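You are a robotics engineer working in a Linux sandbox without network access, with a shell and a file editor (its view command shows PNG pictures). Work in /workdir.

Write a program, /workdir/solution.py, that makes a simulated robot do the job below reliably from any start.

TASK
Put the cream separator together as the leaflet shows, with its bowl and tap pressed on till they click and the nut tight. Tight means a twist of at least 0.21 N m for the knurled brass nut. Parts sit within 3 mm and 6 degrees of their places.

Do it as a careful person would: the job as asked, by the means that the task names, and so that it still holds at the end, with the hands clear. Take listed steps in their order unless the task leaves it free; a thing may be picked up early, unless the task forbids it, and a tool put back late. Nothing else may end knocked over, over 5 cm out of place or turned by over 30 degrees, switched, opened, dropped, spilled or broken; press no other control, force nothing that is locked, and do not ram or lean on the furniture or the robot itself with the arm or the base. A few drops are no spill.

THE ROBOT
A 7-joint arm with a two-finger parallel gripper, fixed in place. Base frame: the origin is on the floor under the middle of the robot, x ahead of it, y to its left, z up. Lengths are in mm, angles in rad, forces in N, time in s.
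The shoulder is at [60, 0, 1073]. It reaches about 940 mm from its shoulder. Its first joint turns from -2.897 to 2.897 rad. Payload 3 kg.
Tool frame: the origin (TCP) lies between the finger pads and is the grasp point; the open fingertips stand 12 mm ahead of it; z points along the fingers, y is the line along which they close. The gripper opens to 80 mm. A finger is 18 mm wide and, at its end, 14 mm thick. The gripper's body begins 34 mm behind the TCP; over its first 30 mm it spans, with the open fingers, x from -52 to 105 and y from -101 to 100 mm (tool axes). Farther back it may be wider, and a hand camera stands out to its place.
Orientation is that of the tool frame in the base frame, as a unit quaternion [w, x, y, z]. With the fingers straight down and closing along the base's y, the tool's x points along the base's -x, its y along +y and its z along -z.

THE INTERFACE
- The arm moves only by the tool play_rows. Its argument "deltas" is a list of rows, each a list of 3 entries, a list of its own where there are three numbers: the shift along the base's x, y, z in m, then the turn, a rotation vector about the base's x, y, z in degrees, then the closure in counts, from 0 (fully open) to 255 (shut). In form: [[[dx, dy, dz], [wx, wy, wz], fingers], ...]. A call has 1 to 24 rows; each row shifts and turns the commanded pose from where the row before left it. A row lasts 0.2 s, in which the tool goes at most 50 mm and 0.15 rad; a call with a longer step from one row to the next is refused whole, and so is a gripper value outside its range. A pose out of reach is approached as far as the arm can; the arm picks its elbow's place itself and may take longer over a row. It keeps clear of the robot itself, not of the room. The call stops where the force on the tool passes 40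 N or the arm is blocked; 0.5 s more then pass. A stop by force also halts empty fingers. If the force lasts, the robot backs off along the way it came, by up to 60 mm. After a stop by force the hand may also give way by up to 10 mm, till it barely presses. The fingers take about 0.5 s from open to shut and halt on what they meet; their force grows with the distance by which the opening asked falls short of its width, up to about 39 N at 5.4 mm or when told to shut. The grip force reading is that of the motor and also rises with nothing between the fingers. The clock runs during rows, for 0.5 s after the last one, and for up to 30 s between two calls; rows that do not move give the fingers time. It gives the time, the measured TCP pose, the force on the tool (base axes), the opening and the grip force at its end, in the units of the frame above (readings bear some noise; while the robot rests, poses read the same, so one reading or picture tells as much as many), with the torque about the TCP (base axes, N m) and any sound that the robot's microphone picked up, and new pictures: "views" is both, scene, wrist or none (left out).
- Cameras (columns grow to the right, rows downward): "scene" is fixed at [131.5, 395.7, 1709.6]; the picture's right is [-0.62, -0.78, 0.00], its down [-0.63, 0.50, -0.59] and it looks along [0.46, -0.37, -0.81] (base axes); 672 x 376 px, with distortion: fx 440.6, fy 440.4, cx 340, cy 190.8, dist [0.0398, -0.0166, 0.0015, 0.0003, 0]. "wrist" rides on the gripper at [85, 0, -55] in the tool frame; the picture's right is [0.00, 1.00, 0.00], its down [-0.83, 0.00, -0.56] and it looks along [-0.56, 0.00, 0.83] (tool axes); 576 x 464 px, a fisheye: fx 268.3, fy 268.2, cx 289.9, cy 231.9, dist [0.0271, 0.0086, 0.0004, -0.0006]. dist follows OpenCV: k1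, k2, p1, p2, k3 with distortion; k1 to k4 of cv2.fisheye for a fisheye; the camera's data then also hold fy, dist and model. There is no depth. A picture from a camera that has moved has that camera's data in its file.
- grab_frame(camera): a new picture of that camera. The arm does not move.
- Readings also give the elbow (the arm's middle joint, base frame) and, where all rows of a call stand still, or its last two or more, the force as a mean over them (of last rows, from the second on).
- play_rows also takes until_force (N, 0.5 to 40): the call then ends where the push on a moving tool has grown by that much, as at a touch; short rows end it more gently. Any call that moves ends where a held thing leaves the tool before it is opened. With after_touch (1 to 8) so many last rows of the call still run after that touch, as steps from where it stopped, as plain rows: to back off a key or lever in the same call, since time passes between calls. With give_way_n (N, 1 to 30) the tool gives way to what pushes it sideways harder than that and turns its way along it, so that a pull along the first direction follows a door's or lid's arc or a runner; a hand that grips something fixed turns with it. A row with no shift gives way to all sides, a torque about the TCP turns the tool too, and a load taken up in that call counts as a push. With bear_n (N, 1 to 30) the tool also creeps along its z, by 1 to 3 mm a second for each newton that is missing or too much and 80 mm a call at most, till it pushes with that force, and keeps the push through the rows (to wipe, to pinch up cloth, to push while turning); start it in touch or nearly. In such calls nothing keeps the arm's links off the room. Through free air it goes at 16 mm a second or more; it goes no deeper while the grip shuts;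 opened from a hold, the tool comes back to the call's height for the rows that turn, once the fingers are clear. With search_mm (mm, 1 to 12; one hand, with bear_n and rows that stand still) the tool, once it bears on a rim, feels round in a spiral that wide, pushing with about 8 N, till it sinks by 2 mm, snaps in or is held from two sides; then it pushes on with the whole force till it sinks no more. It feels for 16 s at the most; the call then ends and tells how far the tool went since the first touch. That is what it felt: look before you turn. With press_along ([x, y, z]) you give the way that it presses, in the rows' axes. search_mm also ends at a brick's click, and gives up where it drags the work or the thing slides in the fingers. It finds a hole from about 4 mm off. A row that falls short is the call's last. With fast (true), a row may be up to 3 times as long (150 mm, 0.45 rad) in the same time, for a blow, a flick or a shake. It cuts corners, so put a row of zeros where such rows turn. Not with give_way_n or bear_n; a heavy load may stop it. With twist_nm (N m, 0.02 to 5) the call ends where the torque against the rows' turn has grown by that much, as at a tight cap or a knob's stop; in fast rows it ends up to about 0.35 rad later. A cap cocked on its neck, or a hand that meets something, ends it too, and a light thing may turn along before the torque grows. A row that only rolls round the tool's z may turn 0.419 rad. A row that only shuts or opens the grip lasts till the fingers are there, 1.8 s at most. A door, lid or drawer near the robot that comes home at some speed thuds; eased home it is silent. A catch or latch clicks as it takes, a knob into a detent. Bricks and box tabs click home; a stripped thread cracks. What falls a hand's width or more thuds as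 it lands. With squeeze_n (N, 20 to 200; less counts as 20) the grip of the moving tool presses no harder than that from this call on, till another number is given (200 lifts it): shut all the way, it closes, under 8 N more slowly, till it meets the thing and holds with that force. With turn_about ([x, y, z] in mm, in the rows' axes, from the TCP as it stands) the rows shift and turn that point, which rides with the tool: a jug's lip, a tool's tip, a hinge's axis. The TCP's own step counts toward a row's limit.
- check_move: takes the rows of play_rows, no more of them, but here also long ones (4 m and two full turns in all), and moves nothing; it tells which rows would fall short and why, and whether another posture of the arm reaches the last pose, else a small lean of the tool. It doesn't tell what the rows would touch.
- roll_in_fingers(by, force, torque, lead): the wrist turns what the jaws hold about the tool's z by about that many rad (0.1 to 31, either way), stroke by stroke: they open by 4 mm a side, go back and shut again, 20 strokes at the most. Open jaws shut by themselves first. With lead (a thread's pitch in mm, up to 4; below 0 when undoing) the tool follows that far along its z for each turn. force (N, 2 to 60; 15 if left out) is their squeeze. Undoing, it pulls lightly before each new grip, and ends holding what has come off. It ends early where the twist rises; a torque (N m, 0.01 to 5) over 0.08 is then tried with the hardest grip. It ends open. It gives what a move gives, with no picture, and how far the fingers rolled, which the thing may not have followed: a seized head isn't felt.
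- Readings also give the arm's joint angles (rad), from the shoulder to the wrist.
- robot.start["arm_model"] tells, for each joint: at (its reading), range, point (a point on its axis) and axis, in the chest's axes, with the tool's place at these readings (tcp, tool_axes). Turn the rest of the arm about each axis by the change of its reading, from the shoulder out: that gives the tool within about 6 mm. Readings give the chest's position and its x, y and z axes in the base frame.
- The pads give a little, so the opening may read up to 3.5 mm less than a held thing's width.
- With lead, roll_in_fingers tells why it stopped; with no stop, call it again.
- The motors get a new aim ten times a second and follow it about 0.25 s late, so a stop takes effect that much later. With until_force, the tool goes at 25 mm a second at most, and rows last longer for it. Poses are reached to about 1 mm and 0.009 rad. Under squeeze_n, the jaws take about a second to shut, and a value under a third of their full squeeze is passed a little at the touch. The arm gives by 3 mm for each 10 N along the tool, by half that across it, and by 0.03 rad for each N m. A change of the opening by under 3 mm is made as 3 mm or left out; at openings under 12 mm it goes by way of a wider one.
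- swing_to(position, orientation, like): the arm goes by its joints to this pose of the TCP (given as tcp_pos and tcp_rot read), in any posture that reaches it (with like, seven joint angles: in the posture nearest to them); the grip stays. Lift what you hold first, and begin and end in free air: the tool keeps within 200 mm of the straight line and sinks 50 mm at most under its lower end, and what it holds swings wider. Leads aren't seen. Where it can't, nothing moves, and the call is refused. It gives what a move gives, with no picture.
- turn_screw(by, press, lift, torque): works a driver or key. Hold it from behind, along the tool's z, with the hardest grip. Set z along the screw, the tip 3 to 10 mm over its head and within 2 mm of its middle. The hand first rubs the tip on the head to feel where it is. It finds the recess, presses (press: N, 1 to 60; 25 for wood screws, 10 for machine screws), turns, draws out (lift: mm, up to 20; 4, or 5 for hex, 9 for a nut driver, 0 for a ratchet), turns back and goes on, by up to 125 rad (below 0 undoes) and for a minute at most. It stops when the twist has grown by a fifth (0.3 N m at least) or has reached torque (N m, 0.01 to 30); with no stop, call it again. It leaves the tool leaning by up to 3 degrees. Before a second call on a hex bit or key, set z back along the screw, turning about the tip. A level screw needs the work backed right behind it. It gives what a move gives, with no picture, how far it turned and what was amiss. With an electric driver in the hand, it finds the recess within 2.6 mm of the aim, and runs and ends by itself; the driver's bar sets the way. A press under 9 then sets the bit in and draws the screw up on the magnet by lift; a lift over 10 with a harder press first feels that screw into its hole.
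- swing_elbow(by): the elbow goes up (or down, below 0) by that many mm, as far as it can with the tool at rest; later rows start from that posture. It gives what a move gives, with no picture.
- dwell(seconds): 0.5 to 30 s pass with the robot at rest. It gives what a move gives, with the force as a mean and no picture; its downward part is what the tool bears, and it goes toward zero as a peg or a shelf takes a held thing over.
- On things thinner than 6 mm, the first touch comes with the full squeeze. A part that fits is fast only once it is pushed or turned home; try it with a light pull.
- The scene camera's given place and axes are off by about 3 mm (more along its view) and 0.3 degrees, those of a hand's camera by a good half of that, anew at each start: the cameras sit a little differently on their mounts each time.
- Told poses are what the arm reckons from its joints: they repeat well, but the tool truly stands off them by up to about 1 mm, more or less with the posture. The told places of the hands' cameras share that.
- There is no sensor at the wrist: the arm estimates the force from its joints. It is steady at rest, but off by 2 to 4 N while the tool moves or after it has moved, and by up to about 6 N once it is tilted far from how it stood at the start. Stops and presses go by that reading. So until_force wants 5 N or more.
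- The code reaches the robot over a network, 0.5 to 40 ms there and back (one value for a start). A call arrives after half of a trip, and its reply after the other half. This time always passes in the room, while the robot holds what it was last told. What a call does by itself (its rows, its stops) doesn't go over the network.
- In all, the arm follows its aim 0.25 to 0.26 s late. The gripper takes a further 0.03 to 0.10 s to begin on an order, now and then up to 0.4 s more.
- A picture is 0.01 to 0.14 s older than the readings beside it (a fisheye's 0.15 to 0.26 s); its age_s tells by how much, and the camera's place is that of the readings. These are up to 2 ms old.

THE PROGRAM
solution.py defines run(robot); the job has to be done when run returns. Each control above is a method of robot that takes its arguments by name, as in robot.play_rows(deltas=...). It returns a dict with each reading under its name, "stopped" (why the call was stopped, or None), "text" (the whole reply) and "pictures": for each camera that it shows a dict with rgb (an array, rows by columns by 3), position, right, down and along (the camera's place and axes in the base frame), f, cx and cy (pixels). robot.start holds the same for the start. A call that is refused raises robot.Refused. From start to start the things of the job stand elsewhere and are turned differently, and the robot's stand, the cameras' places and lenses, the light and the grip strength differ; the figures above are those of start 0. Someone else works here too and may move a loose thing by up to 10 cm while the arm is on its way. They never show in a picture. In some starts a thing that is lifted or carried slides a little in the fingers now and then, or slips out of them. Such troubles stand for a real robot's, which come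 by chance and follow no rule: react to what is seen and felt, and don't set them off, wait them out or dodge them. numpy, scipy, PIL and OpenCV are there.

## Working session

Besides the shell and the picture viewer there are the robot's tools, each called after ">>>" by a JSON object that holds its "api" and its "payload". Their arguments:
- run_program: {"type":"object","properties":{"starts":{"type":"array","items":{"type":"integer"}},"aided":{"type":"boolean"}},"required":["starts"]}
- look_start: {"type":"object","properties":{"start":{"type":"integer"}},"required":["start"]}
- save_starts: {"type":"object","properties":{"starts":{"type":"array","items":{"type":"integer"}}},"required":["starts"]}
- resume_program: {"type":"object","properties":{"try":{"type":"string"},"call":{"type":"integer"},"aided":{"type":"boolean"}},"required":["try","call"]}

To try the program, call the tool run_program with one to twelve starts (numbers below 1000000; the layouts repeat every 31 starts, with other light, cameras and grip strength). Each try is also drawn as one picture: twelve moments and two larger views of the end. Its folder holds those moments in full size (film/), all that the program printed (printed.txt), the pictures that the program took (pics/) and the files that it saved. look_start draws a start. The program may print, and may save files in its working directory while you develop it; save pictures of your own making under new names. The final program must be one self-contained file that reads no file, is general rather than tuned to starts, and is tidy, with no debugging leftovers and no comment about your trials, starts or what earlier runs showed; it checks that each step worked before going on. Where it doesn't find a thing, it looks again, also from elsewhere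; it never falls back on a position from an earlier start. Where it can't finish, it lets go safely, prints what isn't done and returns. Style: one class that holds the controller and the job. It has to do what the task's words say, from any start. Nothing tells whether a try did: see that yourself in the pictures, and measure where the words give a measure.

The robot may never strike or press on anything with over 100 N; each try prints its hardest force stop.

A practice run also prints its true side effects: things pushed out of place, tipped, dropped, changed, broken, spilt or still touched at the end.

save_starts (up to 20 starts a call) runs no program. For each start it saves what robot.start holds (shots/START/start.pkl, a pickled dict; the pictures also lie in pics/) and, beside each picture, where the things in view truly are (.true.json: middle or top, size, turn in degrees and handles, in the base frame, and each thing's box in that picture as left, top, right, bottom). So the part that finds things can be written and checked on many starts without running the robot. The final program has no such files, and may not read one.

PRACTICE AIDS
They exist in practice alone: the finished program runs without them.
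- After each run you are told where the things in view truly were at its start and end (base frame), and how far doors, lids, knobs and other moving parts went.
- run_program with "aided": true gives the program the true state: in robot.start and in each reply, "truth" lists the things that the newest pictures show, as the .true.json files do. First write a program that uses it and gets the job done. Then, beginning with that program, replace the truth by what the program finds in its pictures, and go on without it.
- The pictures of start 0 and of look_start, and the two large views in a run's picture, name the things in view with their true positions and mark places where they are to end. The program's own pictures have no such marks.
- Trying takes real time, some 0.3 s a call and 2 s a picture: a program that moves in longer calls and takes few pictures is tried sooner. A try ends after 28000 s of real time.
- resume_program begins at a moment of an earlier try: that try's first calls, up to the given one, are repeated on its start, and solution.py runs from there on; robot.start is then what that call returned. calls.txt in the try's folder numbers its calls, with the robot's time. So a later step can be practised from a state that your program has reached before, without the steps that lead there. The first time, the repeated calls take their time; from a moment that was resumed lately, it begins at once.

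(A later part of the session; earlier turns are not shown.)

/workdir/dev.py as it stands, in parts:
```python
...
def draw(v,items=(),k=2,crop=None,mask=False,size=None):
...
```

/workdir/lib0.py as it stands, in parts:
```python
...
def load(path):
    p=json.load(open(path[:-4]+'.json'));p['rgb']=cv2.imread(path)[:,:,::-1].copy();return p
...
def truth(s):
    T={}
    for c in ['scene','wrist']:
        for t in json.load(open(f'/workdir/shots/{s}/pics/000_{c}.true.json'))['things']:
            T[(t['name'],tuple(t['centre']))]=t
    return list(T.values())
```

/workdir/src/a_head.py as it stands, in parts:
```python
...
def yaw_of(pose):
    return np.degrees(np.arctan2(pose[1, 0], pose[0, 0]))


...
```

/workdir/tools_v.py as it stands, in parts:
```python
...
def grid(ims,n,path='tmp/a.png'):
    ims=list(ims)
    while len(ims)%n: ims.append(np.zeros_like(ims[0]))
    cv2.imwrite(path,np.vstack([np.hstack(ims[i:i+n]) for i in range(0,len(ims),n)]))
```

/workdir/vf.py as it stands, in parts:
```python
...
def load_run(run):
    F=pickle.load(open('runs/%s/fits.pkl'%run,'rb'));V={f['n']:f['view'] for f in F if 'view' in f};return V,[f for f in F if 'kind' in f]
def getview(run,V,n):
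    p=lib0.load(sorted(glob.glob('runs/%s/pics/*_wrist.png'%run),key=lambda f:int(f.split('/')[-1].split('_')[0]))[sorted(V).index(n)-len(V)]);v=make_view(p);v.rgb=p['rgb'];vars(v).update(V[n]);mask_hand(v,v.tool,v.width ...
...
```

```bash
cd /workdir && cat runs/017_start17/printed.txt; awk '/install nut/{f=1} f' runs/017_start17/log.txt | cut -c1-420 | tail -32; echo; cat runs/017_start23/log.txt | cut -c1-250
```

```text
Stopped, as the nut doesn't sit as it should. Not put on: nut, blue spout, yellow spout, chamber, float, tank, tap
 fit ['nut']  n195 0.93 at [837.3  74.2 740. ] d [0.1 0.7 0. ] rot [0. 0. 0.] tilt 0.0
take nut
   196 311.8 play_10 [837.1, 74.3, 753.6] F[0.0, -0.9, 0.1] Tz-0.01 w46.4 g0 q[0.12, 1.23, -0.04, 0.92, 0.04, 1.0, 0.61] 
   197 312.7 play_1 [837.1, 74.3, 753.8] F[0.1, -1.1, -0.2] Tz0.02 w25.3 g37 q[0.12, 1.23, -0.04, 0.92, 0.04, 1.0, 0.61] 
   198 313.8 play_3 [837.0, 74.3, 799.4] F[1.1, 0.3, 0.0] Tz-0.08 w25.3 g37 q[0.12, 1.13, -0.04, 0.98, 0.04, 1.03, 0.6] 
   199 314.6 play_1 [837.2, 74.2, 799.9] F[1.1, 0.3, 0.4] Tz-0.06 w25.3 g37 q[0.12, 1.13, -0.04, 0.98, 0.04, 1.03, 0.6] 
 fit ['nut'] held n199 0.80 at [837.7  73.8 785.4] d [ 0.5 -0.2 -0.7] rot [-0.   0.2  0. ] tilt 0.5
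 fit ['nut'] held n199 0.82 at [838.6  73.4 784.7] d [ 1.5 -0.1 -1.4] rot [0.2 0.1 0. ] tilt 0.5
seat nut
   200 316.4 play_5 [836.7, 75.4, 982.5] F[0.3, -0.1, 0.1] Tz-0.11 w25.3 g37 q[0.12, 0.91, -0.04, 0.9, 0.04, 1.34, 0.61] 
   201 320.7 swing [678.1, -201.4, 982.3] F[0.3, 0.1, -0.2] Tz-0.04 w25.3 g37 q[-0.35, 0.39, 0.04, 1.77, -0.01, 0.98, -2.06] 
   202 321.4 play_1 [678.2, -201.7, 953.3] F[0.4, 0.5, -0.4] Tz0.01 w25.3 g37 q[-0.35, 0.43, 0.04, 1.79, -0.01, 0.92, -2.06] 
lower nut
   203 322.4 play_2 [678.4, -201.9, 940.9] F[0.0, 0.9, 0.2] Tz-0.06 w25.3 g37 q[-0.35, 0.44, 0.04, 1.8, -0.01, 0.9, -2.06] 
   204 323.2 play_1 [678.3, -201.9, 940.7] F[-0.2, 0.9, 0.1] Tz-0.06 w25.3 g37 q[-0.35, 0.44, 0.04, 1.8, -0.01, 0.9, -2.06] 
 fit ['nut'] held n204 0.65 at [ 678.4 -201.1  926.4] d [ 0.  -0.   0.1] rot [0.  0.2 0. ] tilt 0.2
 fit ['nut'] held n204 0.65 at [ 678.4 -201.4  926.6] d [-0.4 -0.   0.4] rot [ 0.1  0.7 -0. ] tilt 0.7
   205 324.0 play_1 [678.3, -202.0, 940.6] F[0.5, 0.4, 0.6] Tz-0.01 w25.3 g37 q[-0.36, 0.44, 0.04, 1.8, -0.01, 0.9, -2.06] 
   206 325.5 play_4 [679.3, -200.8, 930.1] F[1.9, 1.6, -0.2] Tz-0.02 w25.3 g37 q[-0.35, 0.46, 0.04, 1.8, -0.01, 0.88, -2.06] stopped in row 4: touch
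tighten 
   207 387.7 roll_ [679.3, -200.6, 927.1] F[-0.5, -0.1, 1.1] Tz-0.04 w39.4 g0 q[0.21, 0.54, -0.59, 1.8, 0.38, 0.9, 2.07] fingers rolled: 20.071; strokes: 7
   208 446.9 roll_ [679.7, -200.1, 924.8] F[-1.5, -1.0, 0.1] Tz-0.08 w40.4 g0 q[0.07, 0.5, -0.42, 1.82, 0.27, 0.85, 1.44] fingers rolled: 14.992; strokes: 6
   209 514.8 roll_ [679.3, -200.5, 925.2] F[-0.6, -0.2, 0.5] Tz0.02 w40.0 g0 q[-0.07, 0.47, -0.27, 1.83, 0.18, 0.83, 0.77] fingers rolled: 14.992; strokes: 6
release nut
   210 515.5 play_1 [679.2, -200.5, 925.2] F[-0.5, 0.1, 0.6] Tz0.01 w46.0 g0 q[-0.07, 0.47, -0.27, 1.83, 0.18, 0.83, 0.77] 
   211 516.6 play_3 [678.9, -200.3, 970.8] F[-0.5, 0.9, 0.6] Tz-0.09 w46.0 g0 q[-0.06, 0.4, -0.28, 1.8, 0.15, 0.92, 0.79] 
   212 517.3 play_1 [678.9, -200.5, 970.6] F[-0.5, 1.1, 0.6] Tz-0.09 w46.0 g0 q[-0.06, 0.41, -0.28, 1.8, 0.15, 0.92, 0.79] 
 fit ['nut']  n212 0.80 at [ 679.1 -200.8  906.5] d [ 0.9 -0.1  0.1] rot [-0.1  0.  -0. ] tilt 0.1
!! seat: RuntimeError("the nut doesn't sit as it should")
!! install: RuntimeError("the nut doesn't sit as it should")
stand_clear 
   213 518.3 play_2 [679.1, -200.0, 1020.1] F[0.1, 0.1, 0.7] Tz0.00 w46.0 g0 q[-0.06, 0.35, -0.29, 1.75, 0.13, 1.02, 0.8] 

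   1 2.7 swing [235.6, 533.4, 1079.9] F[0.4, -0.4, -0.8] Tz-0.02 w80.0 g0 q[1.28, 0.04, -0.03, 2.0, 0.0, 1.11, -0.0] 
   2 3.5 play_1 [235.6, 533.3, 1079.9] F[0.4, -0.4, -0.8] Tz-0.01 w80.0 g0 q[1.28, 0.04, -0.03, 2.0, 0.0, 1.11, 0.0] 
   3 6.8 swing [633.0, 99.6, 1079.7] F[-0.2, -1.1, -1.8] Tz-0.02 w80.0 g0 q[0.31, 0.1, -0.14, 1.93, 0.02, 1.12, -0.01] 
   4 8.3 play_1 [633.6, 97.8, 1079.8] F[0.8, -0.5, -0.2] Tz-0.09 w80.0 g0 q[0.31, 0.1, -0.14, 1.93, 0.02, 1.12, -0.02] 
   5 10.4 swing [468.9, 340.0, 1080.1] F[1.5, 0.9, 0.3] Tz-0.11 w80.0 g0 q[0.56, -0.05, 0.13, 2.11, 0.0, 1.09, -0.0] 
   6 11.9 play_1 [468.9, 340.0, 1080.1] F[1.4, 0.3, -1.2] Tz-0.08 w80.0 g0 q[0.56, -0.05, 0.13, 2.11, 0.0, 1.09, -0.0] 
   7 14.9 swing [584.1, 436.2, 950.1] F[2.2, -0.5, -1.6] Tz-0.03 w80.0 g0 q[0.72, 0.52, -0.03, 1.64, 0.02, 0.97, 1.56] 
   8 15.6 play_1 [584.0, 436.0, 950.2] F[2.1, -0.5, -1.5] Tz-0.02 w80.0 g0 q[0.72, 0.52, -0.03, 1.65, 0.02, 0.97, 1.56] 
   9 18.5 swing [583.6, 436.2, 949.8] F[2.6, 0.4, -0.5] Tz-0.05 w80.0 g0 q[0.67, 0.52, 0.03, 1.64, -0.02, 0.97, 0.01] 
   10 19.3 play_1 [583.7, 436.1, 949.7] F[2.6, 0.5, -0.5] Tz-0.06 w80.0 g0 q[0.67, 0.52, 0.03, 1.64, -0.02, 0.97, 0.01] 
   11 22.2 swing [584.0, 435.7, 949.6] F[0.6, 0.6, -0.3] Tz-0.16 w80.0 g0 q[0.66, 0.52, 0.04, 1.64, -0.02, 0.97, -1.56] 
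   12 23.0 play_1 [583.9, 435.8, 949.5] F[0.6, 0.6, -0.3] Tz-0.15 w80.0 g0 q[0.66, 0.53, 0.04, 1.64, -0.02, 0.97, -1.55] 
   13 25.9 swing [583.7, 436.2, 950.1] F[0.5, 0.2, -1.8] Tz-0.08 w80.0 g0 q[0.64, 0.52, 0.07, 1.65, -0.04, 0.97, -3.12] 
   14 26.7 play_1 [583.5, 436.2, 950.2] F[0.5, 0.2, -1.8] Tz-0.08 w80.0 g0 q[0.64, 0.52, 0.07, 1.65, -0.04, 0.97, -3.12] 
stand_clear 
   15 31.3 play_2 [583.8, 435.7, 999.8] F[0.0, 0.3, -0.4] Tz-0.03 w80.0 g0 q[0.63, 0.47, 0.08, 1.6, -0.04, 1.07, -3.12] 
```

View /workdir/start0/pics/000_scene.png

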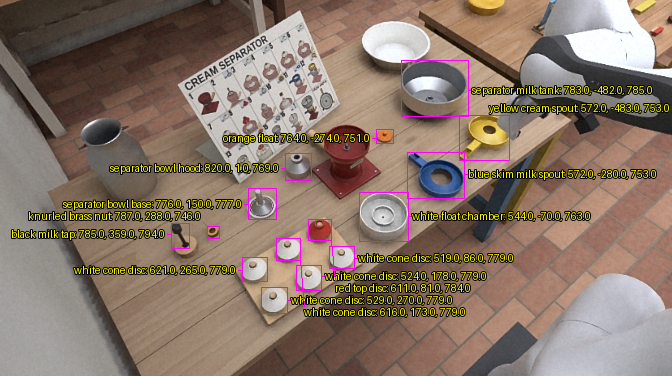

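```bash
cd /workdir && ls runs/017_start17; grep -n "roll_in" runs/017_start17/calls.txt | cut -c1-600; for r in runs/01[47]_start*; do echo $r; grep " roll_" $r/log.txt | cut -c1-330; done
```

```text
calls.txt
film
film.png
fits.pkl
log.txt
pics
printed.txt
solution.py
state_114.pkl
state_133.pkl
state_14.pkl
state_152.pkl
state_171.pkl
state_190.pkl
state_58.pkl
state_76.pkl
state_95.pkl
207:207 387.7 s roll_in_fingers
208:208 446.9 s roll_in_fingers
209:209 514.8 s roll_in_fingers
runs/014_start0
   186 317.0 roll_ [730.0, -100.5, 928.5] F[0.2, -1.5, -2.4] Tz0.08 w39.6 g0 q[0.24, 0.59, -0.46, 1.68, 0.31, 0.94, 1.48] fingers rolled: 10.001; strokes: 4
   187 363.7 roll_ [730.5, -99.9, 926.0] F[0.4, -0.8, -1.5] Tz0.31 w39.6 g0 q[-0.21, 0.55, 0.07, 1.68, -0.03, 0.92, -0.9] fingers rolled: 10.001; strokes: 5
   188 402.6 roll_ [730.5, -100.7, 923.7] F[1.2, -1.8, -1.2] Tz0.14 w39.6 g0 q[-0.16, 0.55, 0.0, 1.67, 0.03, 0.93, -0.35] fingers rolled: 10.001; strokes: 5
   189 439.6 roll_ [729.7, -100.3, 921.7] F[1.0, -0.1, -0.9] Tz0.17 w39.6 g0 q[-0.04, 0.56, -0.13, 1.67, 0.12, 0.92, 0.45] fingers rolled: 8.116; strokes: 5; stopped: the twist at the wrist rose to the torque asked for
runs/014_start1
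   185 322.6 roll_ [657.4, 304.3, 928.4] F[-0.4, -1.3, 1.3] Tz0.06 w42.3 g0 q[0.73, 0.54, -0.3, 1.71, 0.2, 0.91, 1.63] fingers rolled: 10.001; strokes: 4
   186 370.1 roll_ [657.5, 304.0, 926.6] F[0.3, 0.3, 0.6] Tz-0.01 w42.6 g0 q[0.25, 0.53, 0.25, 1.72, -0.15, 0.9, -0.71] fingers rolled: 10.001; strokes: 5
   187 409.8 roll_ [657.5, 303.9, 924.8] F[0.3, 0.3, 0.0] Tz0.02 w39.4 g0 q[0.3, 0.53, 0.19, 1.72, -0.11, 0.89, -0.16] fingers rolled: 10.001; strokes: 5
   188 447.0 roll_ [657.7, 303.7, 923.3] F[0.8, 0.0, 1.6] Tz0.02 w39.7 g0 q[0.47, 0.52, -0.0, 1.72, 0.01, 0.89, 0.98] fingers rolled: 7.767; strokes: 5; stopped: the twist at the wrist rose to the torque asked for
runs/014_start10
runs/014_start11
   216 360.6 roll_ [621.9, 410.8, 927.4] F[-1.4, 1.4, -2.0] Tz0.09 w39.6 g0 q[0.86, 0.61, -0.28, 1.59, 0.19, 0.96, 1.54] fingers rolled: 10.001; strokes: 4
   217 407.9 roll_ [622.1, 411.0, 924.7] F[-1.7, 0.5, 0.2] Tz0.12 w39.6 g0 q[0.38, 0.62, 0.3, 1.59, -0.2, 0.95, -0.79] fingers rolled: 10.001; strokes: 5
   218 446.8 roll_ [622.0, 410.3, 921.8] F[0.8, 0.9, -0.4] Tz-0.03 w39.6 g0 q[0.42, 0.61, 0.25, 1.6, -0.16, 0.93, -0.24] fingers rolled: 10.001; strokes: 5
   219 483.5 roll_ [622.4, 410.8, 920.3] F[-0.6, -0.1, 0.1] Tz0.11 w39.8 g0 q[0.54, 0.61, 0.11, 1.6, -0.05, 0.93, 0.59] fingers rolled: 7.959; strokes: 5; stopped: the twist at the wrist rose to the torque asked for
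runs/014_start12
   185 323.3 roll_ [410.9, 480.9, 927.8] F[-0.6, -1.5, 1.9] Tz0.01 w41.5 g0 q[1.24, 0.34, -0.31, 2.03, 0.13, 0.8, 1.61] fingers rolled: 10.001; strokes: 4
   186 370.6 roll_ [409.9, 481.2, 925.9] F[-1.3, -1.5, 2.2] Tz0.04 w40.5 g0 q[0.61, 0.34, 0.35, 2.03, -0.18, 0.8, -0.74] fingers rolled: 10.001; strokes: 5
   187 409.2 roll_ [409.8, 481.2, 923.7] F[-1.4, -0.9, 1.4] Tz0.11 w39.4 g0 q[0.6, 0.35, 0.36, 2.04, -0.2, 0.79, -0.14] fingers rolled: 10.001; strokes: 5
   188 446.4 roll_ [409.5, 481.2, 922.2] F[-2.2, -0.8, -2.1] Tz0.00 w40.0 g0 q[0.72, 0.33, 0.24, 2.04, -0.16, 0.78, 0.91] fingers rolled: 7.61; strokes: 5; stopped: the twist at the wrist rose to the torque asked for
runs/014_start2
   220 364.9 roll_ [551.4, 268.8, 927.2] F[1.7, 1.0, -0.3] Tz-0.21 w39.6 g0 q[0.64, 0.23, -0.14, 2.17, 0.06, 0.74, 1.73] fingers rolled: 10.001; strokes: 4
   221 412.5 roll_ [551.5, 268.7, 925.8] F[1.3, 1.0, 0.4] Tz-0.01 w39.6 g0 q[0.24, 0.24, 0.26, 2.18, -0.06, 0.73, -0.76] fingers rolled: 10.001; strokes: 5
   222 452.0 roll_ [551.6, 268.6, 923.3] F[0.8, 1.5, -0.1] Tz-0.22 w39.6 g0 q[0.26, 0.24, 0.24, 2.18, -0.04, 0.72, -0.2] fingers rolled: 10.001; strokes: 5
   223 488.9 roll_ [550.9, 268.8, 921.7] F[1.7, 0.2, -0.8] Tz-0.09 w39.6 g0 q[0.35, 0.24, 0.15, 2.19, -0.01, 0.71, 0.63] fingers rolled: 7.61; strokes: 5; stopped: the twist at the wrist rose to the torque asked for
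runs/014_start3
   192 327.6 roll_ [551.7, 268.2, 928.7] F[0.3, 0.0, 0.7] Tz-0.03 w39.6 g0 q[0.87, 0.24, -0.38, 2.18, 0.17, 0.73, 1.56] fingers rolled: 10.001; strokes: 4
   193 376.6 roll_ [551.7, 268.3, 927.5] F[-0.3, -0.3, -0.9] Tz-0.02 w39.6 g0 q[0.31, 0.23, 0.18, 2.17, -0.02, 0.74, -0.88] fingers rolled: 10.001; strokes: 5
   194 417.3 roll_ [552.1, 268.2, 925.9] F[-0.2, -0.9, 0.4] Tz0.06 w39.6 g0 q[0.29, 0.24, 0.21, 2.17, -0.02, 0.74, -0.3] fingers rolled: 10.001; strokes: 5
   195 455.4 roll_ [551.9, 267.8, 925.4] F[-0.2, -1.3, 0.7] Tz-0.05 w40.3 g0 q[0.35, 0.23, 0.14, 2.18, 0.02, 0.72, 0.56] fingers rolled: 7.784; strokes: 5; stopped: the twist at the wrist rose to the torque asked for
runs/014_start4
   174 302.6 roll_ [622.6, 268.6, 927.2] F[0.2, -1.1, 0.1] Tz0.06 w42.5 g0 q[0.72, 0.4, -0.3, 1.93, 0.16, 0.81, 1.7] fingers rolled: 10.001; strokes: 4
   175 350.1 roll_ [622.5, 268.0, 925.1] F[1.4, 0.3, 1.1] Tz0.12 w42.5 g0 q[0.53, 0.4, -0.09, 1.92, 0.05, 0.82, -0.78] fingers rolled: 10.001; strokes: 5
   176 389.2 roll_ [622.3, 268.0, 921.4] F[-1.3, -0.3, 1.3] Tz0.04 w42.5 g0 q[0.39, 0.4, 0.06, 1.92, -0.01, 0.82, -0.2] fingers rolled: 10.001; strokes: 5
   177 427.1 roll_ [623.3, 267.6, 920.1] F[2.2, -0.5, 0.9] Tz0.11 w42.8 g0 q[0.49, 0.41, -0.06, 1.92, 0.06, 0.82, 1.05] fingers rolled: 7.679; strokes: 5; stopped: the twist at the wrist rose to the torque asked for
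runs/014_start5
   191 332.3 roll_ [480.7, 410.4, 928.2] F[1.1, 0.4, 0.5] Tz0.11 w41.9 g0 q[0.86, 0.3, -0.09, 2.07, 0.04, 0.78, 1.77] fingers rolled: 10.001; strokes: 4
   192 379.9 roll_ [480.6, 409.9, 926.1] F[0.3, -0.9, 1.6] Tz-0.05 w41.4 g0 q[0.41, 0.32, 0.37, 2.07, -0.15, 0.77, -0.66] fingers rolled: 10.001; strokes: 5
   193 419.0 roll_ [481.0, 410.7, 923.9] F[-0.4, -0.9, -0.1] Tz-0.06 w39.6 g0 q[0.45, 0.32, 0.33, 2.07, -0.13, 0.76, -0.1] fingers rolled: 10.001; strokes: 5
   194 456.1 roll_ [480.6, 410.1, 922.2] F[-0.2, 1.7, -0.7] Tz-0.15 w39.8 g0 q[0.52, 0.31, 0.26, 2.09, -0.1, 0.74, 0.53] fingers rolled: 7.61; strokes: 5; stopped: the twist at the wrist rose to the torque asked for
runs/014_start6
   174 319.2 roll_ [530.0, 149.1, 928.4] F[1.0, 0.5, 0.6] Tz0.04 w39.4 g0 q[0.18, 0.06, 0.12, 2.41, 0.01, 0.67, -1.38] fingers rolled: 10.001; strokes: 5
   175 359.5 roll_ [529.9, 149.9, 926.1] F[0.8, 0.1, 0.8] Tz0.01 w39.7 g0 q[0.16, 0.06, 0.15, 2.42, 0.0, 0.64, -0.79] fingers rolled: 10.001; strokes: 5
   176 399.9 roll_ [530.6, 150.1, 923.5] F[-1.4, 0.5, 1.2] Tz-0.04 w39.7 g0 q[0.16, 0.07, 0.15, 2.42, 0.0, 0.64, -0.21] fingers rolled: 10.001; strokes: 5
   177 437.9 roll_ [530.0, 150.1, 921.5] F[-0.4, 1.4, 2.2] Tz-0.09 w40.0 g0 q[0.19, 0.07, 0.12, 2.43, -0.01, 0.62, 0.74] fingers rolled: 7.61; strokes: 5; stopped: the twist at the wrist rose to the torque asked for
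runs/014_start7
   203 346.4 roll_ [586.6, 445.9, 928.1] F[1.5, 1.1, 0.8] Tz0.04 w42.2 g0 q[0.92, 0.61, -0.27, 1.59, 0.18, 0.99, 1.61] fingers rolled: 10.001; strokes: 4
   204 395.0 roll_ [586.3, 445.7, 925.8] F[0.7, 1.2, 0.3] Tz0.11 w41.8 g0 q[0.45, 0.61, 0.3, 1.6, -0.22, 0.98, -0.72] fingers rolled: 10.001; strokes: 5
   205 436.1 roll_ [586.3, 446.1, 924.1] F[0.8, 0.7, 1.0] Tz-0.11 w42.2 g0 q[0.5, 0.61, 0.25, 1.59, -0.18, 0.98, -0.15] fingers rolled: 10.001; strokes: 5
   206 473.7 roll_ [586.4, 446.3, 922.6] F[0.5, 0.1, -0.7] Tz0.06 w40.8 g0 q[0.58, 0.6, 0.15, 1.6, -0.12, 0.96, 0.46] fingers rolled: 7.784; strokes: 5; stopped: the twist at the wrist rose to the torque asked for
runs/014_start9
   189 322.6 roll_ [410.0, 480.9, 927.6] F[-0.9, -0.5, -0.1] Tz0.00 w41.6 g0 q[1.22, 0.33, -0.29, 2.04, 0.14, 0.78, 1.6] fingers rolled: 10.001; strokes: 4
   190 369.9 roll_ [409.9, 480.2, 924.2] F[-0.3, -0.2, 0.3] Tz-0.09 w39.5 g0 q[0.58, 0.35, 0.37, 2.04, -0.14, 0.79, -0.78] fingers rolled: 10.001; strokes: 5
   191 408.9 roll_ [410.2, 480.4, 923.1] F[-0.3, -0.8, 1.2] Tz0.00 w39.5 g0 q[0.56, 0.36, 0.39, 2.03, -0.13, 0.8, -0.22] fingers rolled: 10.001; strokes: 5
   192 445.5 roll_ [410.4, 480.5, 921.9] F[-0.5, 0.5, 0.3] Tz-0.03 w39.8 g0 q[0.64, 0.35, 0.31, 2.03, -0.08, 0.79, 0.53] fingers rolled: 7.784; strokes: 5; stopped: the twist at the wrist rose to the torque asked for
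runs/017_start13
runs/017_start14
   188 347.7 roll_ [479.4, 200.9, 923.6] F[-1.0, 1.8, -1.1] Tz-0.10 w39.4 g0 q[0.26, -0.0, 0.19, 2.51, 0.01, 0.63, 1.67] fingers rolled: 19.373; strokes: 7
   189 406.6 roll_ [479.8, 200.2, 919.9] F[-0.7, 1.3, -2.1] Tz0.04 w39.7 g0 q[0.23, 0.0, 0.22, 2.51, -0.02, 0.62, 1.0] fingers rolled: 14.992; strokes: 6
   190 430.8 roll_ [479.7, 200.2, 919.4] F[0.0, 0.9, -1.4] Tz-0.06 w40.0 g0 q[0.23, 0.0, 0.22, 2.51, -0.01, 0.62, 0.66] fingers rolled: 3.246; strokes: 3; stopped: the twist at the wrist rose to the torque asked for
runs/017_start15
   220 405.1 roll_ [480.0, 199.4, 927.1] F[-2.1, 0.9, 2.4] Tz-0.05 w39.4 g0 q[0.25, -0.01, 0.19, 2.5, -0.01, 0.65, 1.68] stops so far: 1, the hardest at 40 N; fingers rolled: 19.373; strokes: 7
   221 464.2 roll_ [480.0, 200.0, 922.5] F[-2.2, 0.3, 2.3] Tz-0.06 w39.6 g0 q[0.23, 0.0, 0.22, 2.5, -0.03, 0.64, 1.0] stops so far: 1, the hardest at 40 N; fingers rolled: 14.992; strokes: 6
   222 511.2 roll_ [479.9, 200.0, 920.7] F[-1.1, 0.6, 1.9] Tz0.01 w40.3 g0 q[0.22, 0.0, 0.22, 2.51, -0.02, 0.63, 0.33] stops so far: 1, the hardest at 40 N; fingers rolled: 8.762; strokes: 5; stopped: the twist at the wrist rose to the torque asked for
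runs/017_start16
   191 358.8 roll_ [411.0, 480.3, 926.1] F[-0.4, 1.1, 0.8] Tz0.09 w39.6 g0 q[1.61, 0.42, -0.71, 2.02, 0.39, 0.84, 2.07] fingers rolled: 20.071; strokes: 7
   192 419.4 roll_ [410.8, 480.1, 923.0] F[-0.9, 0.5, -0.2] Tz-0.05 w40.5 g0 q[1.18, 0.34, -0.26, 2.04, 0.15, 0.78, 1.53] fingers rolled: 14.992; strokes: 6
   193 453.6 roll_ [411.3, 480.0, 923.0] F[0.3, 0.5, 0.0] Tz-0.01 w40.2 g0 q[1.18, 0.34, -0.26, 2.04, 0.15, 0.78, 1.22] fingers rolled: 3.229; strokes: 4; stopped: the twist at the wrist rose to the torque asked for
runs/017_start17
   207 387.7 roll_ [679.3, -200.6, 927.1] F[-0.5, -0.1, 1.1] Tz-0.04 w39.4 g0 q[0.21, 0.54, -0.59, 1.8, 0.38, 0.9, 2.07] fingers rolled: 20.071; strokes: 7
   208 446.9 roll_ [679.7, -200.1, 924.8] F[-1.5, -1.0, 0.1] Tz-0.08 w40.4 g0 q[0.07, 0.5, -0.42, 1.82, 0.27, 0.85, 1.44] fingers rolled: 14.992; strokes: 6
   209 514.8 roll_ [679.3, -200.5, 925.2] F[-0.6, -0.2, 0.5] Tz0.02 w40.0 g0 q[-0.07, 0.47, -0.27, 1.83, 0.18, 0.83, 0.77] fingers rolled: 14.992; strokes: 6
runs/017_start18
   194 363.6 roll_ [480.3, 200.0, 925.6] F[-0.5, -1.2, -0.1] Tz0.12 w41.4 g0 q[0.26, -0.0, 0.18, 2.5, 0.02, 0.65, 1.74] fingers rolled: 19.373; strokes: 7
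   195 423.9 roll_ [480.4, 199.8, 921.6] F[-0.5, -0.4, 1.1] Tz-0.05 w39.5 g0 q[0.23, 0.0, 0.21, 2.5, 0.01, 0.65, 1.05] fingers rolled: 14.992; strokes: 6
   196 462.8 roll_ [480.3, 199.7, 920.6] F[1.0, -0.7, 0.2] Tz0.08 w40.5 g0 q[0.22, 0.01, 0.22, 2.5, 0.02, 0.64, -1.45] fingers rolled: 3.718; strokes: 5; stopped: the twist at the wrist rose to the torque asked for
runs/017_start19
   211 407.6 roll_ [480.1, 300.0, 925.7] F[0.7, -1.7, -0.3] Tz-0.01 w42.0 g0 q[0.5, 0.12, 0.12, 2.34, -0.01, 0.67, 1.67] fingers rolled: 19.373; strokes: 7
   212 466.5 roll_ [479.7, 300.0, 922.7] F[1.1, -1.6, 1.5] Tz-0.10 w42.0 g0 q[0.41, 0.13, 0.22, 2.34, -0.05, 0.66, 1.0] fingers rolled: 14.992; strokes: 6
   213 500.5 roll_ [480.2, 300.5, 921.5] F[0.9, -2.2, -0.2] Tz-0.16 w42.3 g0 q[0.29, 0.13, 0.33, 2.34, -0.07, 0.66, -0.44] fingers rolled: 4.8; strokes: 4; stopped: the twist at the wrist rose to the torque asked for
runs/017_start20
runs/017_start21
   189 363.8 roll_ [551.6, 410.3, 925.6] F[-0.2, 1.5, 0.8] Tz-0.04 w39.5 g0 q[0.85, 0.44, -0.17, 1.86, 0.1, 0.83, 2.06] fingers rolled: 19.897; strokes: 7
   190 423.4 roll_ [551.7, 410.2, 922.4] F[0.3, 0.6, 0.5] Tz-0.16 w40.5 g0 q[0.69, 0.44, 0.01, 1.86, -0.01, 0.84, 1.43] fingers rolled: 14.992; strokes: 6
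   191 447.9 roll_ [551.4, 410.1, 921.6] F[-1.6, -0.6, -0.1] Tz-0.09 w39.8 g0 q[0.56, 0.45, 0.15, 1.86, -0.09, 0.84, 0.67] fingers rolled: 2.967; strokes: 3; stopped: the twist at the wrist rose to the torque asked for
runs/017_start22
   188 355.3 roll_ [410.4, 480.1, 926.3] F[-1.1, 0.1, 1.9] Tz0.05 w39.4 g0 q[0.92, 0.32, 0.02, 2.04, -0.0, 0.78, 1.92] fingers rolled: 19.548; strokes: 7
   189 414.9 roll_ [409.9, 480.0, 922.3] F[-1.4, 1.0, 4.0] Tz0.03 w40.6 g0 q[0.75, 0.32, 0.2, 2.06, -0.08, 0.75, 1.26] fingers rolled: 14.992; strokes: 6
   190 439.3 roll_ [410.4, 479.8, 921.9] F[-0.7, -0.2, 2.0] Tz0.00 w40.2 g0 q[0.68, 0.33, 0.27, 2.05, -0.11, 0.76, 0.82] fingers rolled: 3.072; strokes: 3; stopped: the twist at the wrist rose to the torque asked for
runs/017_start23
runs/017_start8
```

```bash
cd /workdir && grep -H "Trying again" runs/0{0,1}*/printed.txt | sed 's/runs.//; s/.printed.txt:Trying again, as//' | uniq -c | head -70; echo; grep -l "left the tool" runs/*/log.txt; for f in $(grep -l "left the tool" runs/*/log.txt); do echo $f; grep -B4 "left the tool" $f | cut -c1-150; done
```

```text
      1 014_start10 the base isn't where it was.
      1 014_start10 the white disc isn't in the fingers.
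      2 014_start10 the white disc isn't where it was.
      1 014_start10 the white disc isn't in the fingers.
      1 014_start11 the float isn't in the fingers.
      1 014_start12 the hood isn't where it was.
      2 014_start2 the nut isn't in the fingers.
      1 014_start2 the nut isn't where it was.
      1 014_start3 the base isn't in the fingers.
      1 014_start3 the tap isn't in the fingers.
      1 014_start4 the float isn't in the fingers.
      1 014_start4 the float isn't where it was.
      2 014_start4 the float isn't in the fingers.
      1 014_start5 the hood isn't where it was.
      2 014_start6 the blue spout isn't in the fingers.
      1 014_start6 the arm was stopped on its way.
      1 014_start6 the float isn't in the fingers.
      3 014_start7 the float isn't where it was.
      7 017_start13 there is no room to take the float.
      7 017_start14 there is no room to take the blue spout.
      1 017_start15 the base isn't where it was.
      1 017_start16 the tap slipped out of the fingers.
      6 017_start16 the tap isn't to be seen.
      7 017_start19 there is no room to take the yellow spout.
      7 017_start20 there is no room to take the float.
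      7 017_start21 there is no room to take the tap.
      1 017_start8 the arm was stopped on its way.
      1 017_start8 the nut slipped out of the fingers.
      5 017_start8 there is no room to take the nut.

runs/014_start3/log.txt
runs/014_start4/log.txt
runs/014_start6/log.txt
runs/017_start16/log.txt
runs/017_start8/log.txt
runs/014_start3/log.txt
   19 57.5 play_13 [627.5, 404.3, 799.8] F[0.3, -1.0, -0.8] Tz0.03 w40.0 g0 q[0.62, 0.81, 0.0, 1.58, -0.0, 0.75, -1.22] 
   20 58.4 play_1 [627.6, 404.2, 799.7] F[1.1, -0.5, -1.0] Tz0.02 w15.7 g43 q[0.62, 0.81, 0.0, 1.58, -0.0, 0.75, -1.22] 
   21 59.3 play_2 [627.0, 416.6, 801.5] F[-0.7, -0.6, -1.2] Tz-0.05 w15.7 g43 q[0.63, 0.83, 0.0, 1.54, -0.0, 0.77, -1.2] 
   22 60.6 play_4 [627.1, 416.0, 862.8] F[-0.8, -1.8, -0.6] Tz-0.13 w16.7 g0 q[0.62, 0.72, 0.01, 1.56, -0.01, 0.86, -1.2] 
   23 61.0 play_1 [627.2, 416.2, 863.1] F[-0.9, -1.4, -0.2] Tz-0.15 w0.0 g34 q[0.62, 0.72, 0.01, 1.56, -0.01, 0.86, -1.2] stopped in row 1: the held t
--
   298 595.6 play_1 [438.1, 648.6, 895.3] F[1.1, -2.7, -0.8] Tz-0.01 w43.9 g0 q[1.05, 0.83, -0.01, 1.27, 0.01, 1.04, -0.52] 
 fit ['tap']  n298 0.68 at [439.  649.7 740. ] d [0.5 0.4 0. ] rot [0. 0. 0.] tilt 0.0
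   299 598.6 play_12 [438.3, 649.3, 837.8] F[0.3, 0.5, -0.8] Tz0.00 w43.9 g0 q[1.05, 0.92, -0.0, 1.26, 0.0, 0.96, -0.52] 
   300 599.6 play_1 [439.0, 649.2, 837.8] F[-0.2, -0.8, 0.1] Tz0.11 w21.1 g43 q[1.04, 0.92, -0.0, 1.26, 0.0, 0.96, -0.53] 
   301 600.8 play_3 [438.8, 649.2, 894.8] F[0.6, -1.6, 0.0] Tz-0.11 w0.0 g32 q[1.04, 0.84, 0.0, 1.26, -0.0, 1.04, -0.52] stopped in row 3: the held th
runs/014_start4/log.txt
   235 509.9 play_1 [763.9, 123.6, 810.6] F[2.0, 0.4, 0.4] Tz0.19 w31.7 g0 q[0.14, 0.92, 0.0, 1.32, 0.2, 1.04, 0.81] 
 fit ['float']  n235 0.76 at [763.9 123.8 740. ] d [-0.2  0.7  0. ] rot [0. 0. 0.] tilt 0.0
   236 512.6 play_10 [763.9, 124.1, 764.7] F[1.1, 1.5, 1.2] Tz0.32 w31.7 g0 q[0.14, 1.01, 0.0, 1.28, 0.2, 0.99, 0.8] 
   237 513.5 play_1 [763.9, 124.1, 764.8] F[1.1, 1.5, 1.2] Tz0.32 w10.4 g38 q[0.14, 1.01, 0.0, 1.28, 0.2, 0.99, 0.8] 
   238 515.0 play_3 [764.1, 124.0, 810.8] F[1.4, 1.1, -0.6] Tz0.07 w0.0 g30 q[0.14, 0.92, 0.0, 1.32, 0.2, 1.04, 0.81] stopped in row 3: the held thing
   239 515.6 play_1 [764.1, 124.0, 810.6] F[1.3, 1.1, -0.7] Tz0.09 w0.0 g29 q[0.14, 0.92, 0.0, 1.32, 0.2, 1.04, 0.81] stopped in row 1: the held thing
runs/014_start6/log.txt
   184 447.7 play_1 [477.1, -12.5, 813.5] F[1.6, 1.4, 1.3] Tz-0.02 w12.2 g0 q[-0.01, 0.2, -0.02, 2.66, 0.02, 0.28, -1.35] 
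 fit ['blue spout']  n184 0.87 at [419.8   2.3 740. ] d [-0.  -0.5  0. ] rot [ 0.   0.  -0.3] tilt 0.0
   185 449.9 play_8 [477.0, -13.2, 774.9] F[0.8, 1.1, 1.5] Tz0.16 w12.2 g0 q[-0.02, 0.33, -0.01, 2.64, 0.03, 0.18, -1.36] 
   186 450.8 play_1 [477.0, -13.2, 775.0] F[0.8, 1.0, 2.1] Tz0.16 w1.0 g43 q[-0.02, 0.33, -0.01, 2.64, 0.03, 0.18, -1.36] 
   187 452.0 play_2 [476.9, -13.6, 813.3] F[2.0, -0.4, 1.9] Tz-0.08 w0.0 g33 q[-0.02, 0.2, -0.01, 2.66, 0.02, 0.28, -1.35] stopped in row 2: the held 
runs/017_start16/log.txt
   302 606.6 play_1 [411.1, 480.1, 1076.9] F[0.2, 0.7, 0.6] Tz-0.16 w20.7 g36 q[0.99, -0.02, -0.06, 2.22, 0.22, 0.56, -0.46] 
 fit ['tap'] held n302 0.87 at [411.4 479.8 976.1] d [ 0.1 -0.2  0.1] rot [-0.  -0.1  0. ] tilt 0.2
 fit ['tap'] held n302 0.88 at [411.4 479.7 976.2] d [ 0.  -0.2  0.2] rot [-0.1 -0.4  0. ] tilt 0.3
   303 607.5 play_1 [409.9, 480.1, 1076.9] F[-0.3, 0.2, -0.2] Tz-0.13 w9.2 g0 q[0.99, -0.03, -0.06, 2.22, 0.22, 0.55, -0.45] 
   304 607.8 play_7 [410.0, 480.1, 1076.9] F[-0.3, 0.4, -0.3] Tz-0.14 w0.0 g25 q[0.99, -0.03, -0.06, 2.22, 0.22, 0.56, -0.45] stopped in row 1: the he
runs/017_start8/log.txt
   182 280.8 play_1 [292.7, 642.8, 799.5] F[-0.4, -1.0, -0.4] Tz-0.08 w25.4 g38 q[1.23, 0.78, -0.0, 1.65, 0.0, 0.72, -0.35] 
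 fit ['nut'] held n182 0.70 at [292.9 643.2 785.5] d [ 0.1  0.3 -0.6] rot [-0.   0.2 -0. ] tilt 0.2
 fit ['nut'] held n182 0.71 at [292.8 643.2 785.5] d [ 0.2  0.3 -0.6] rot [-0.   0.4 -0. ] tilt 0.4
seat nut
   183 282.6 play_5 [292.3, 642.2, 958.3] F[-0.3, 0.1, 2.2] Tz0.08 w0.0 g28 q[1.24, 0.52, -0.02, 1.63, 0.01, 0.99, -0.35] heard: thud; stopped in row 
```

```bash
cd /workdir && python3 vf.py 017_start16:302,306 && python3 - <<'E'
from vf import *
V,F=load_run('017_start16')
ims=[draw(getview('017_start16',V,n),k=1) for n in (302,306,315,317)]
grid(ims,2,'tmp/a.png')
E
```

```text
(no output)
```

View /workdir/tmp/a.png

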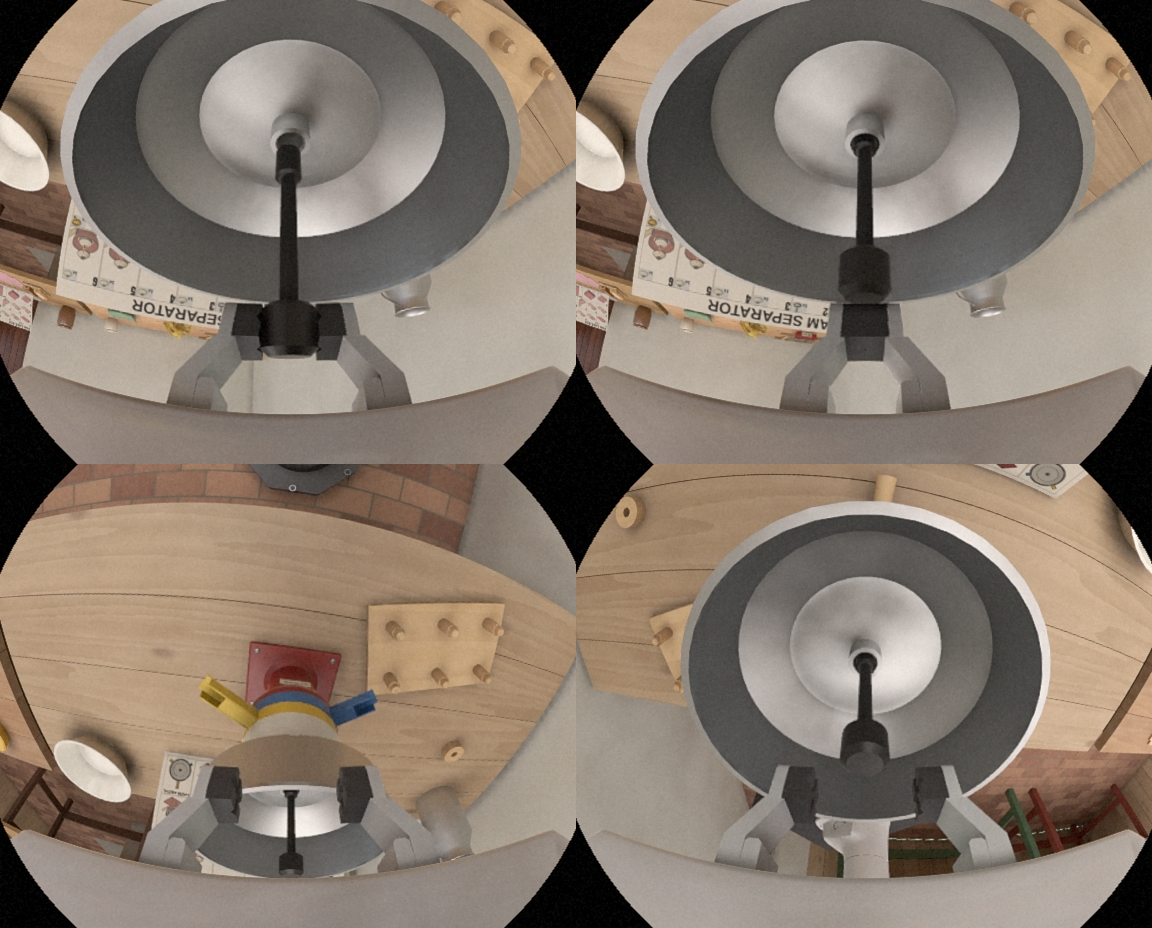

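```bash
cd /workdir && cat t_det.py | head -30; cat > t_sp.py <<'E'
from vf import *
import pickle
class U(pickle.Unpickler):
    def find_class(s,m,n): return super().find_class(m,n)
def state(run,i=0):
    fs=sorted(glob.glob('runs/%s/state_*.pkl'%run),key=lambda f:int(f.split('_')[-1][:-4]));return pickle.load(open(fs[i],'rb'))
if __name__=='__main__':
    ims=[]
    for s in map(int,sys.argv[1:]):
        run='017_start%d'%s;S=state(run);V,F=load_run(run)
        for t in lib0.truth(s):
            if 'spout' in t['name']: print(s,t['name'],t['centre'],t.get('yaw'),{k:v for k,v in t.items() if k not in('name','centre','box')})
        it=[(p.form,p.pose) for p in S['parts'] if 'spout' in p.kind]
        for f,p in it: print('   found',p[:3,3].round(),round(yaw_of(p)))
        for n in sorted(V)[:3]: ims.append(draw(getview(run,V,n),it,k=1))
    grid(ims,3,'tmp/a.png')
E
python3 t_sp.py 15 18 19
```

```text
from dev import *
C=pickle.load(open('tmp/cal.pkl','rb'))
NM={'white cone disc':'white disc','red top disc':'red disc','separator bowl hood':'hood','blue skim milk spout':'blue spout','yellow cream spout':'yellow spout','white float chamber':'chamber','orange float':'float','separator milk tank':'tank','separator bowl base':'base','knurled brass nut':'nut','black milk tap':'tap'}
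def tru(s):
    T={}
    for t in lib0.truth(s):
        if t['name'] in NM:
            k=NM[t['name']];c=np.array(t['centre'][:2])
            if 'spout' in k: c=c-(28.5 if 'blue' in k else 35)*heading(np.array(t['yaw']-90.))[:2]
            T.setdefault(k,[]).append(c)
    return T
if __name__=='__main__':
  for s in map(int,sys.argv[1:]):
    P,m=C[s];V=[lv('runs/010_start%d/%s.pkl'%(s,n),m) for n in ('sur_0','sur_1','sur_2','cal_0','cal_4')];w=wood_colour(V[0],P[:3,3])
    for v in V: v.wood=w
    T=tru(s);t0=time.time();line=''
    for k in NM.values():
        F=SHAPES[k];tiles=[P@frame((f,l,F.stands_at)) for f in range(-225,300,90) for l in range(-585,600,90)]
        tiles=[frame(t[:3,3]) for t in tiles]
        R=[]
        for r,p in search(V,F,tiles,8 if k=='white disc' else 3):
            if len(F.lines): p=best_turn(V,F,p[:3,3])
            R.append(fit(V,F,p,(2,2,0,0,0,3*len(F.lines)))[:2])
        R=distinct(R,20);e=[min([np.linalg.norm(p[:2,3]-c) for c in T.get(k,[np.zeros(2)])]) for r,p in R]
        good=[(r,d) for (r,p),d in zip(R,e) if d<8];bad=[r for (r,p),d in zip(R,e) if d>=8]
        line+=' %s %s%.2f/%.2f(%.1f)'%(k[:5],'' if len(good)==len(T.get(k,[])) else '!!',min([g[0] for g in good] or [0]),max(bad or [0]),max([g[1] for g in good] or [0]))
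    print(s,line,round(time.time()-t0))
15 blue skim milk spout [327.0, 31.0, 753.0] 159.0 {'size': [120.0, 177.0, 26.0], 'yaw': 159.0, 'tilt': 0, 'foot_top_z': [740.0, 766.0]}
15 yellow cream spout [323.0, -214.0, 753.0] -178.0 {'size': [120.0, 190.0, 26.0], 'yaw': -178.0, 'tilt': 0, 'foot_top_z': [740.0, 766.0]}
   found [315.   3. 740.] 167
   found [ 323. -247.  740.] 91
18 blue skim milk spout [407.0, 38.0, 753.0] 91.0 {'size': [120.0, 177.0, 26.0], 'yaw': 91.0, 'tilt': 0, 'foot_top_z': [740.0, 766.0]}
18 yellow cream spout [309.0, -192.0, 753.0] -179.0 {'size': [120.0, 190.0, 26.0], 'yaw': -179.0, 'tilt': 0, 'foot_top_z': [740.0, 766.0]}
   found [377.  37. 740.] 1
   found [ 310. -229.  740.] -96
19 blue skim milk spout [342.0, 145.0, 753.0] 89.0 {'size': [120.0, 177.0, 26.0], 'yaw': 89.0, 'tilt': 0, 'foot_top_z': [740.0, 766.0]}
19 yellow cream spout [323.0, -42.0, 753.0] 177.0 {'size': [120.0, 190.0, 26.0], 'yaw': 177.0, 'tilt': 0, 'foot_top_z': [740.0, 766.0]}
   found [313. 145. 740.] -154
   found [322. -79. 740.] 87
```

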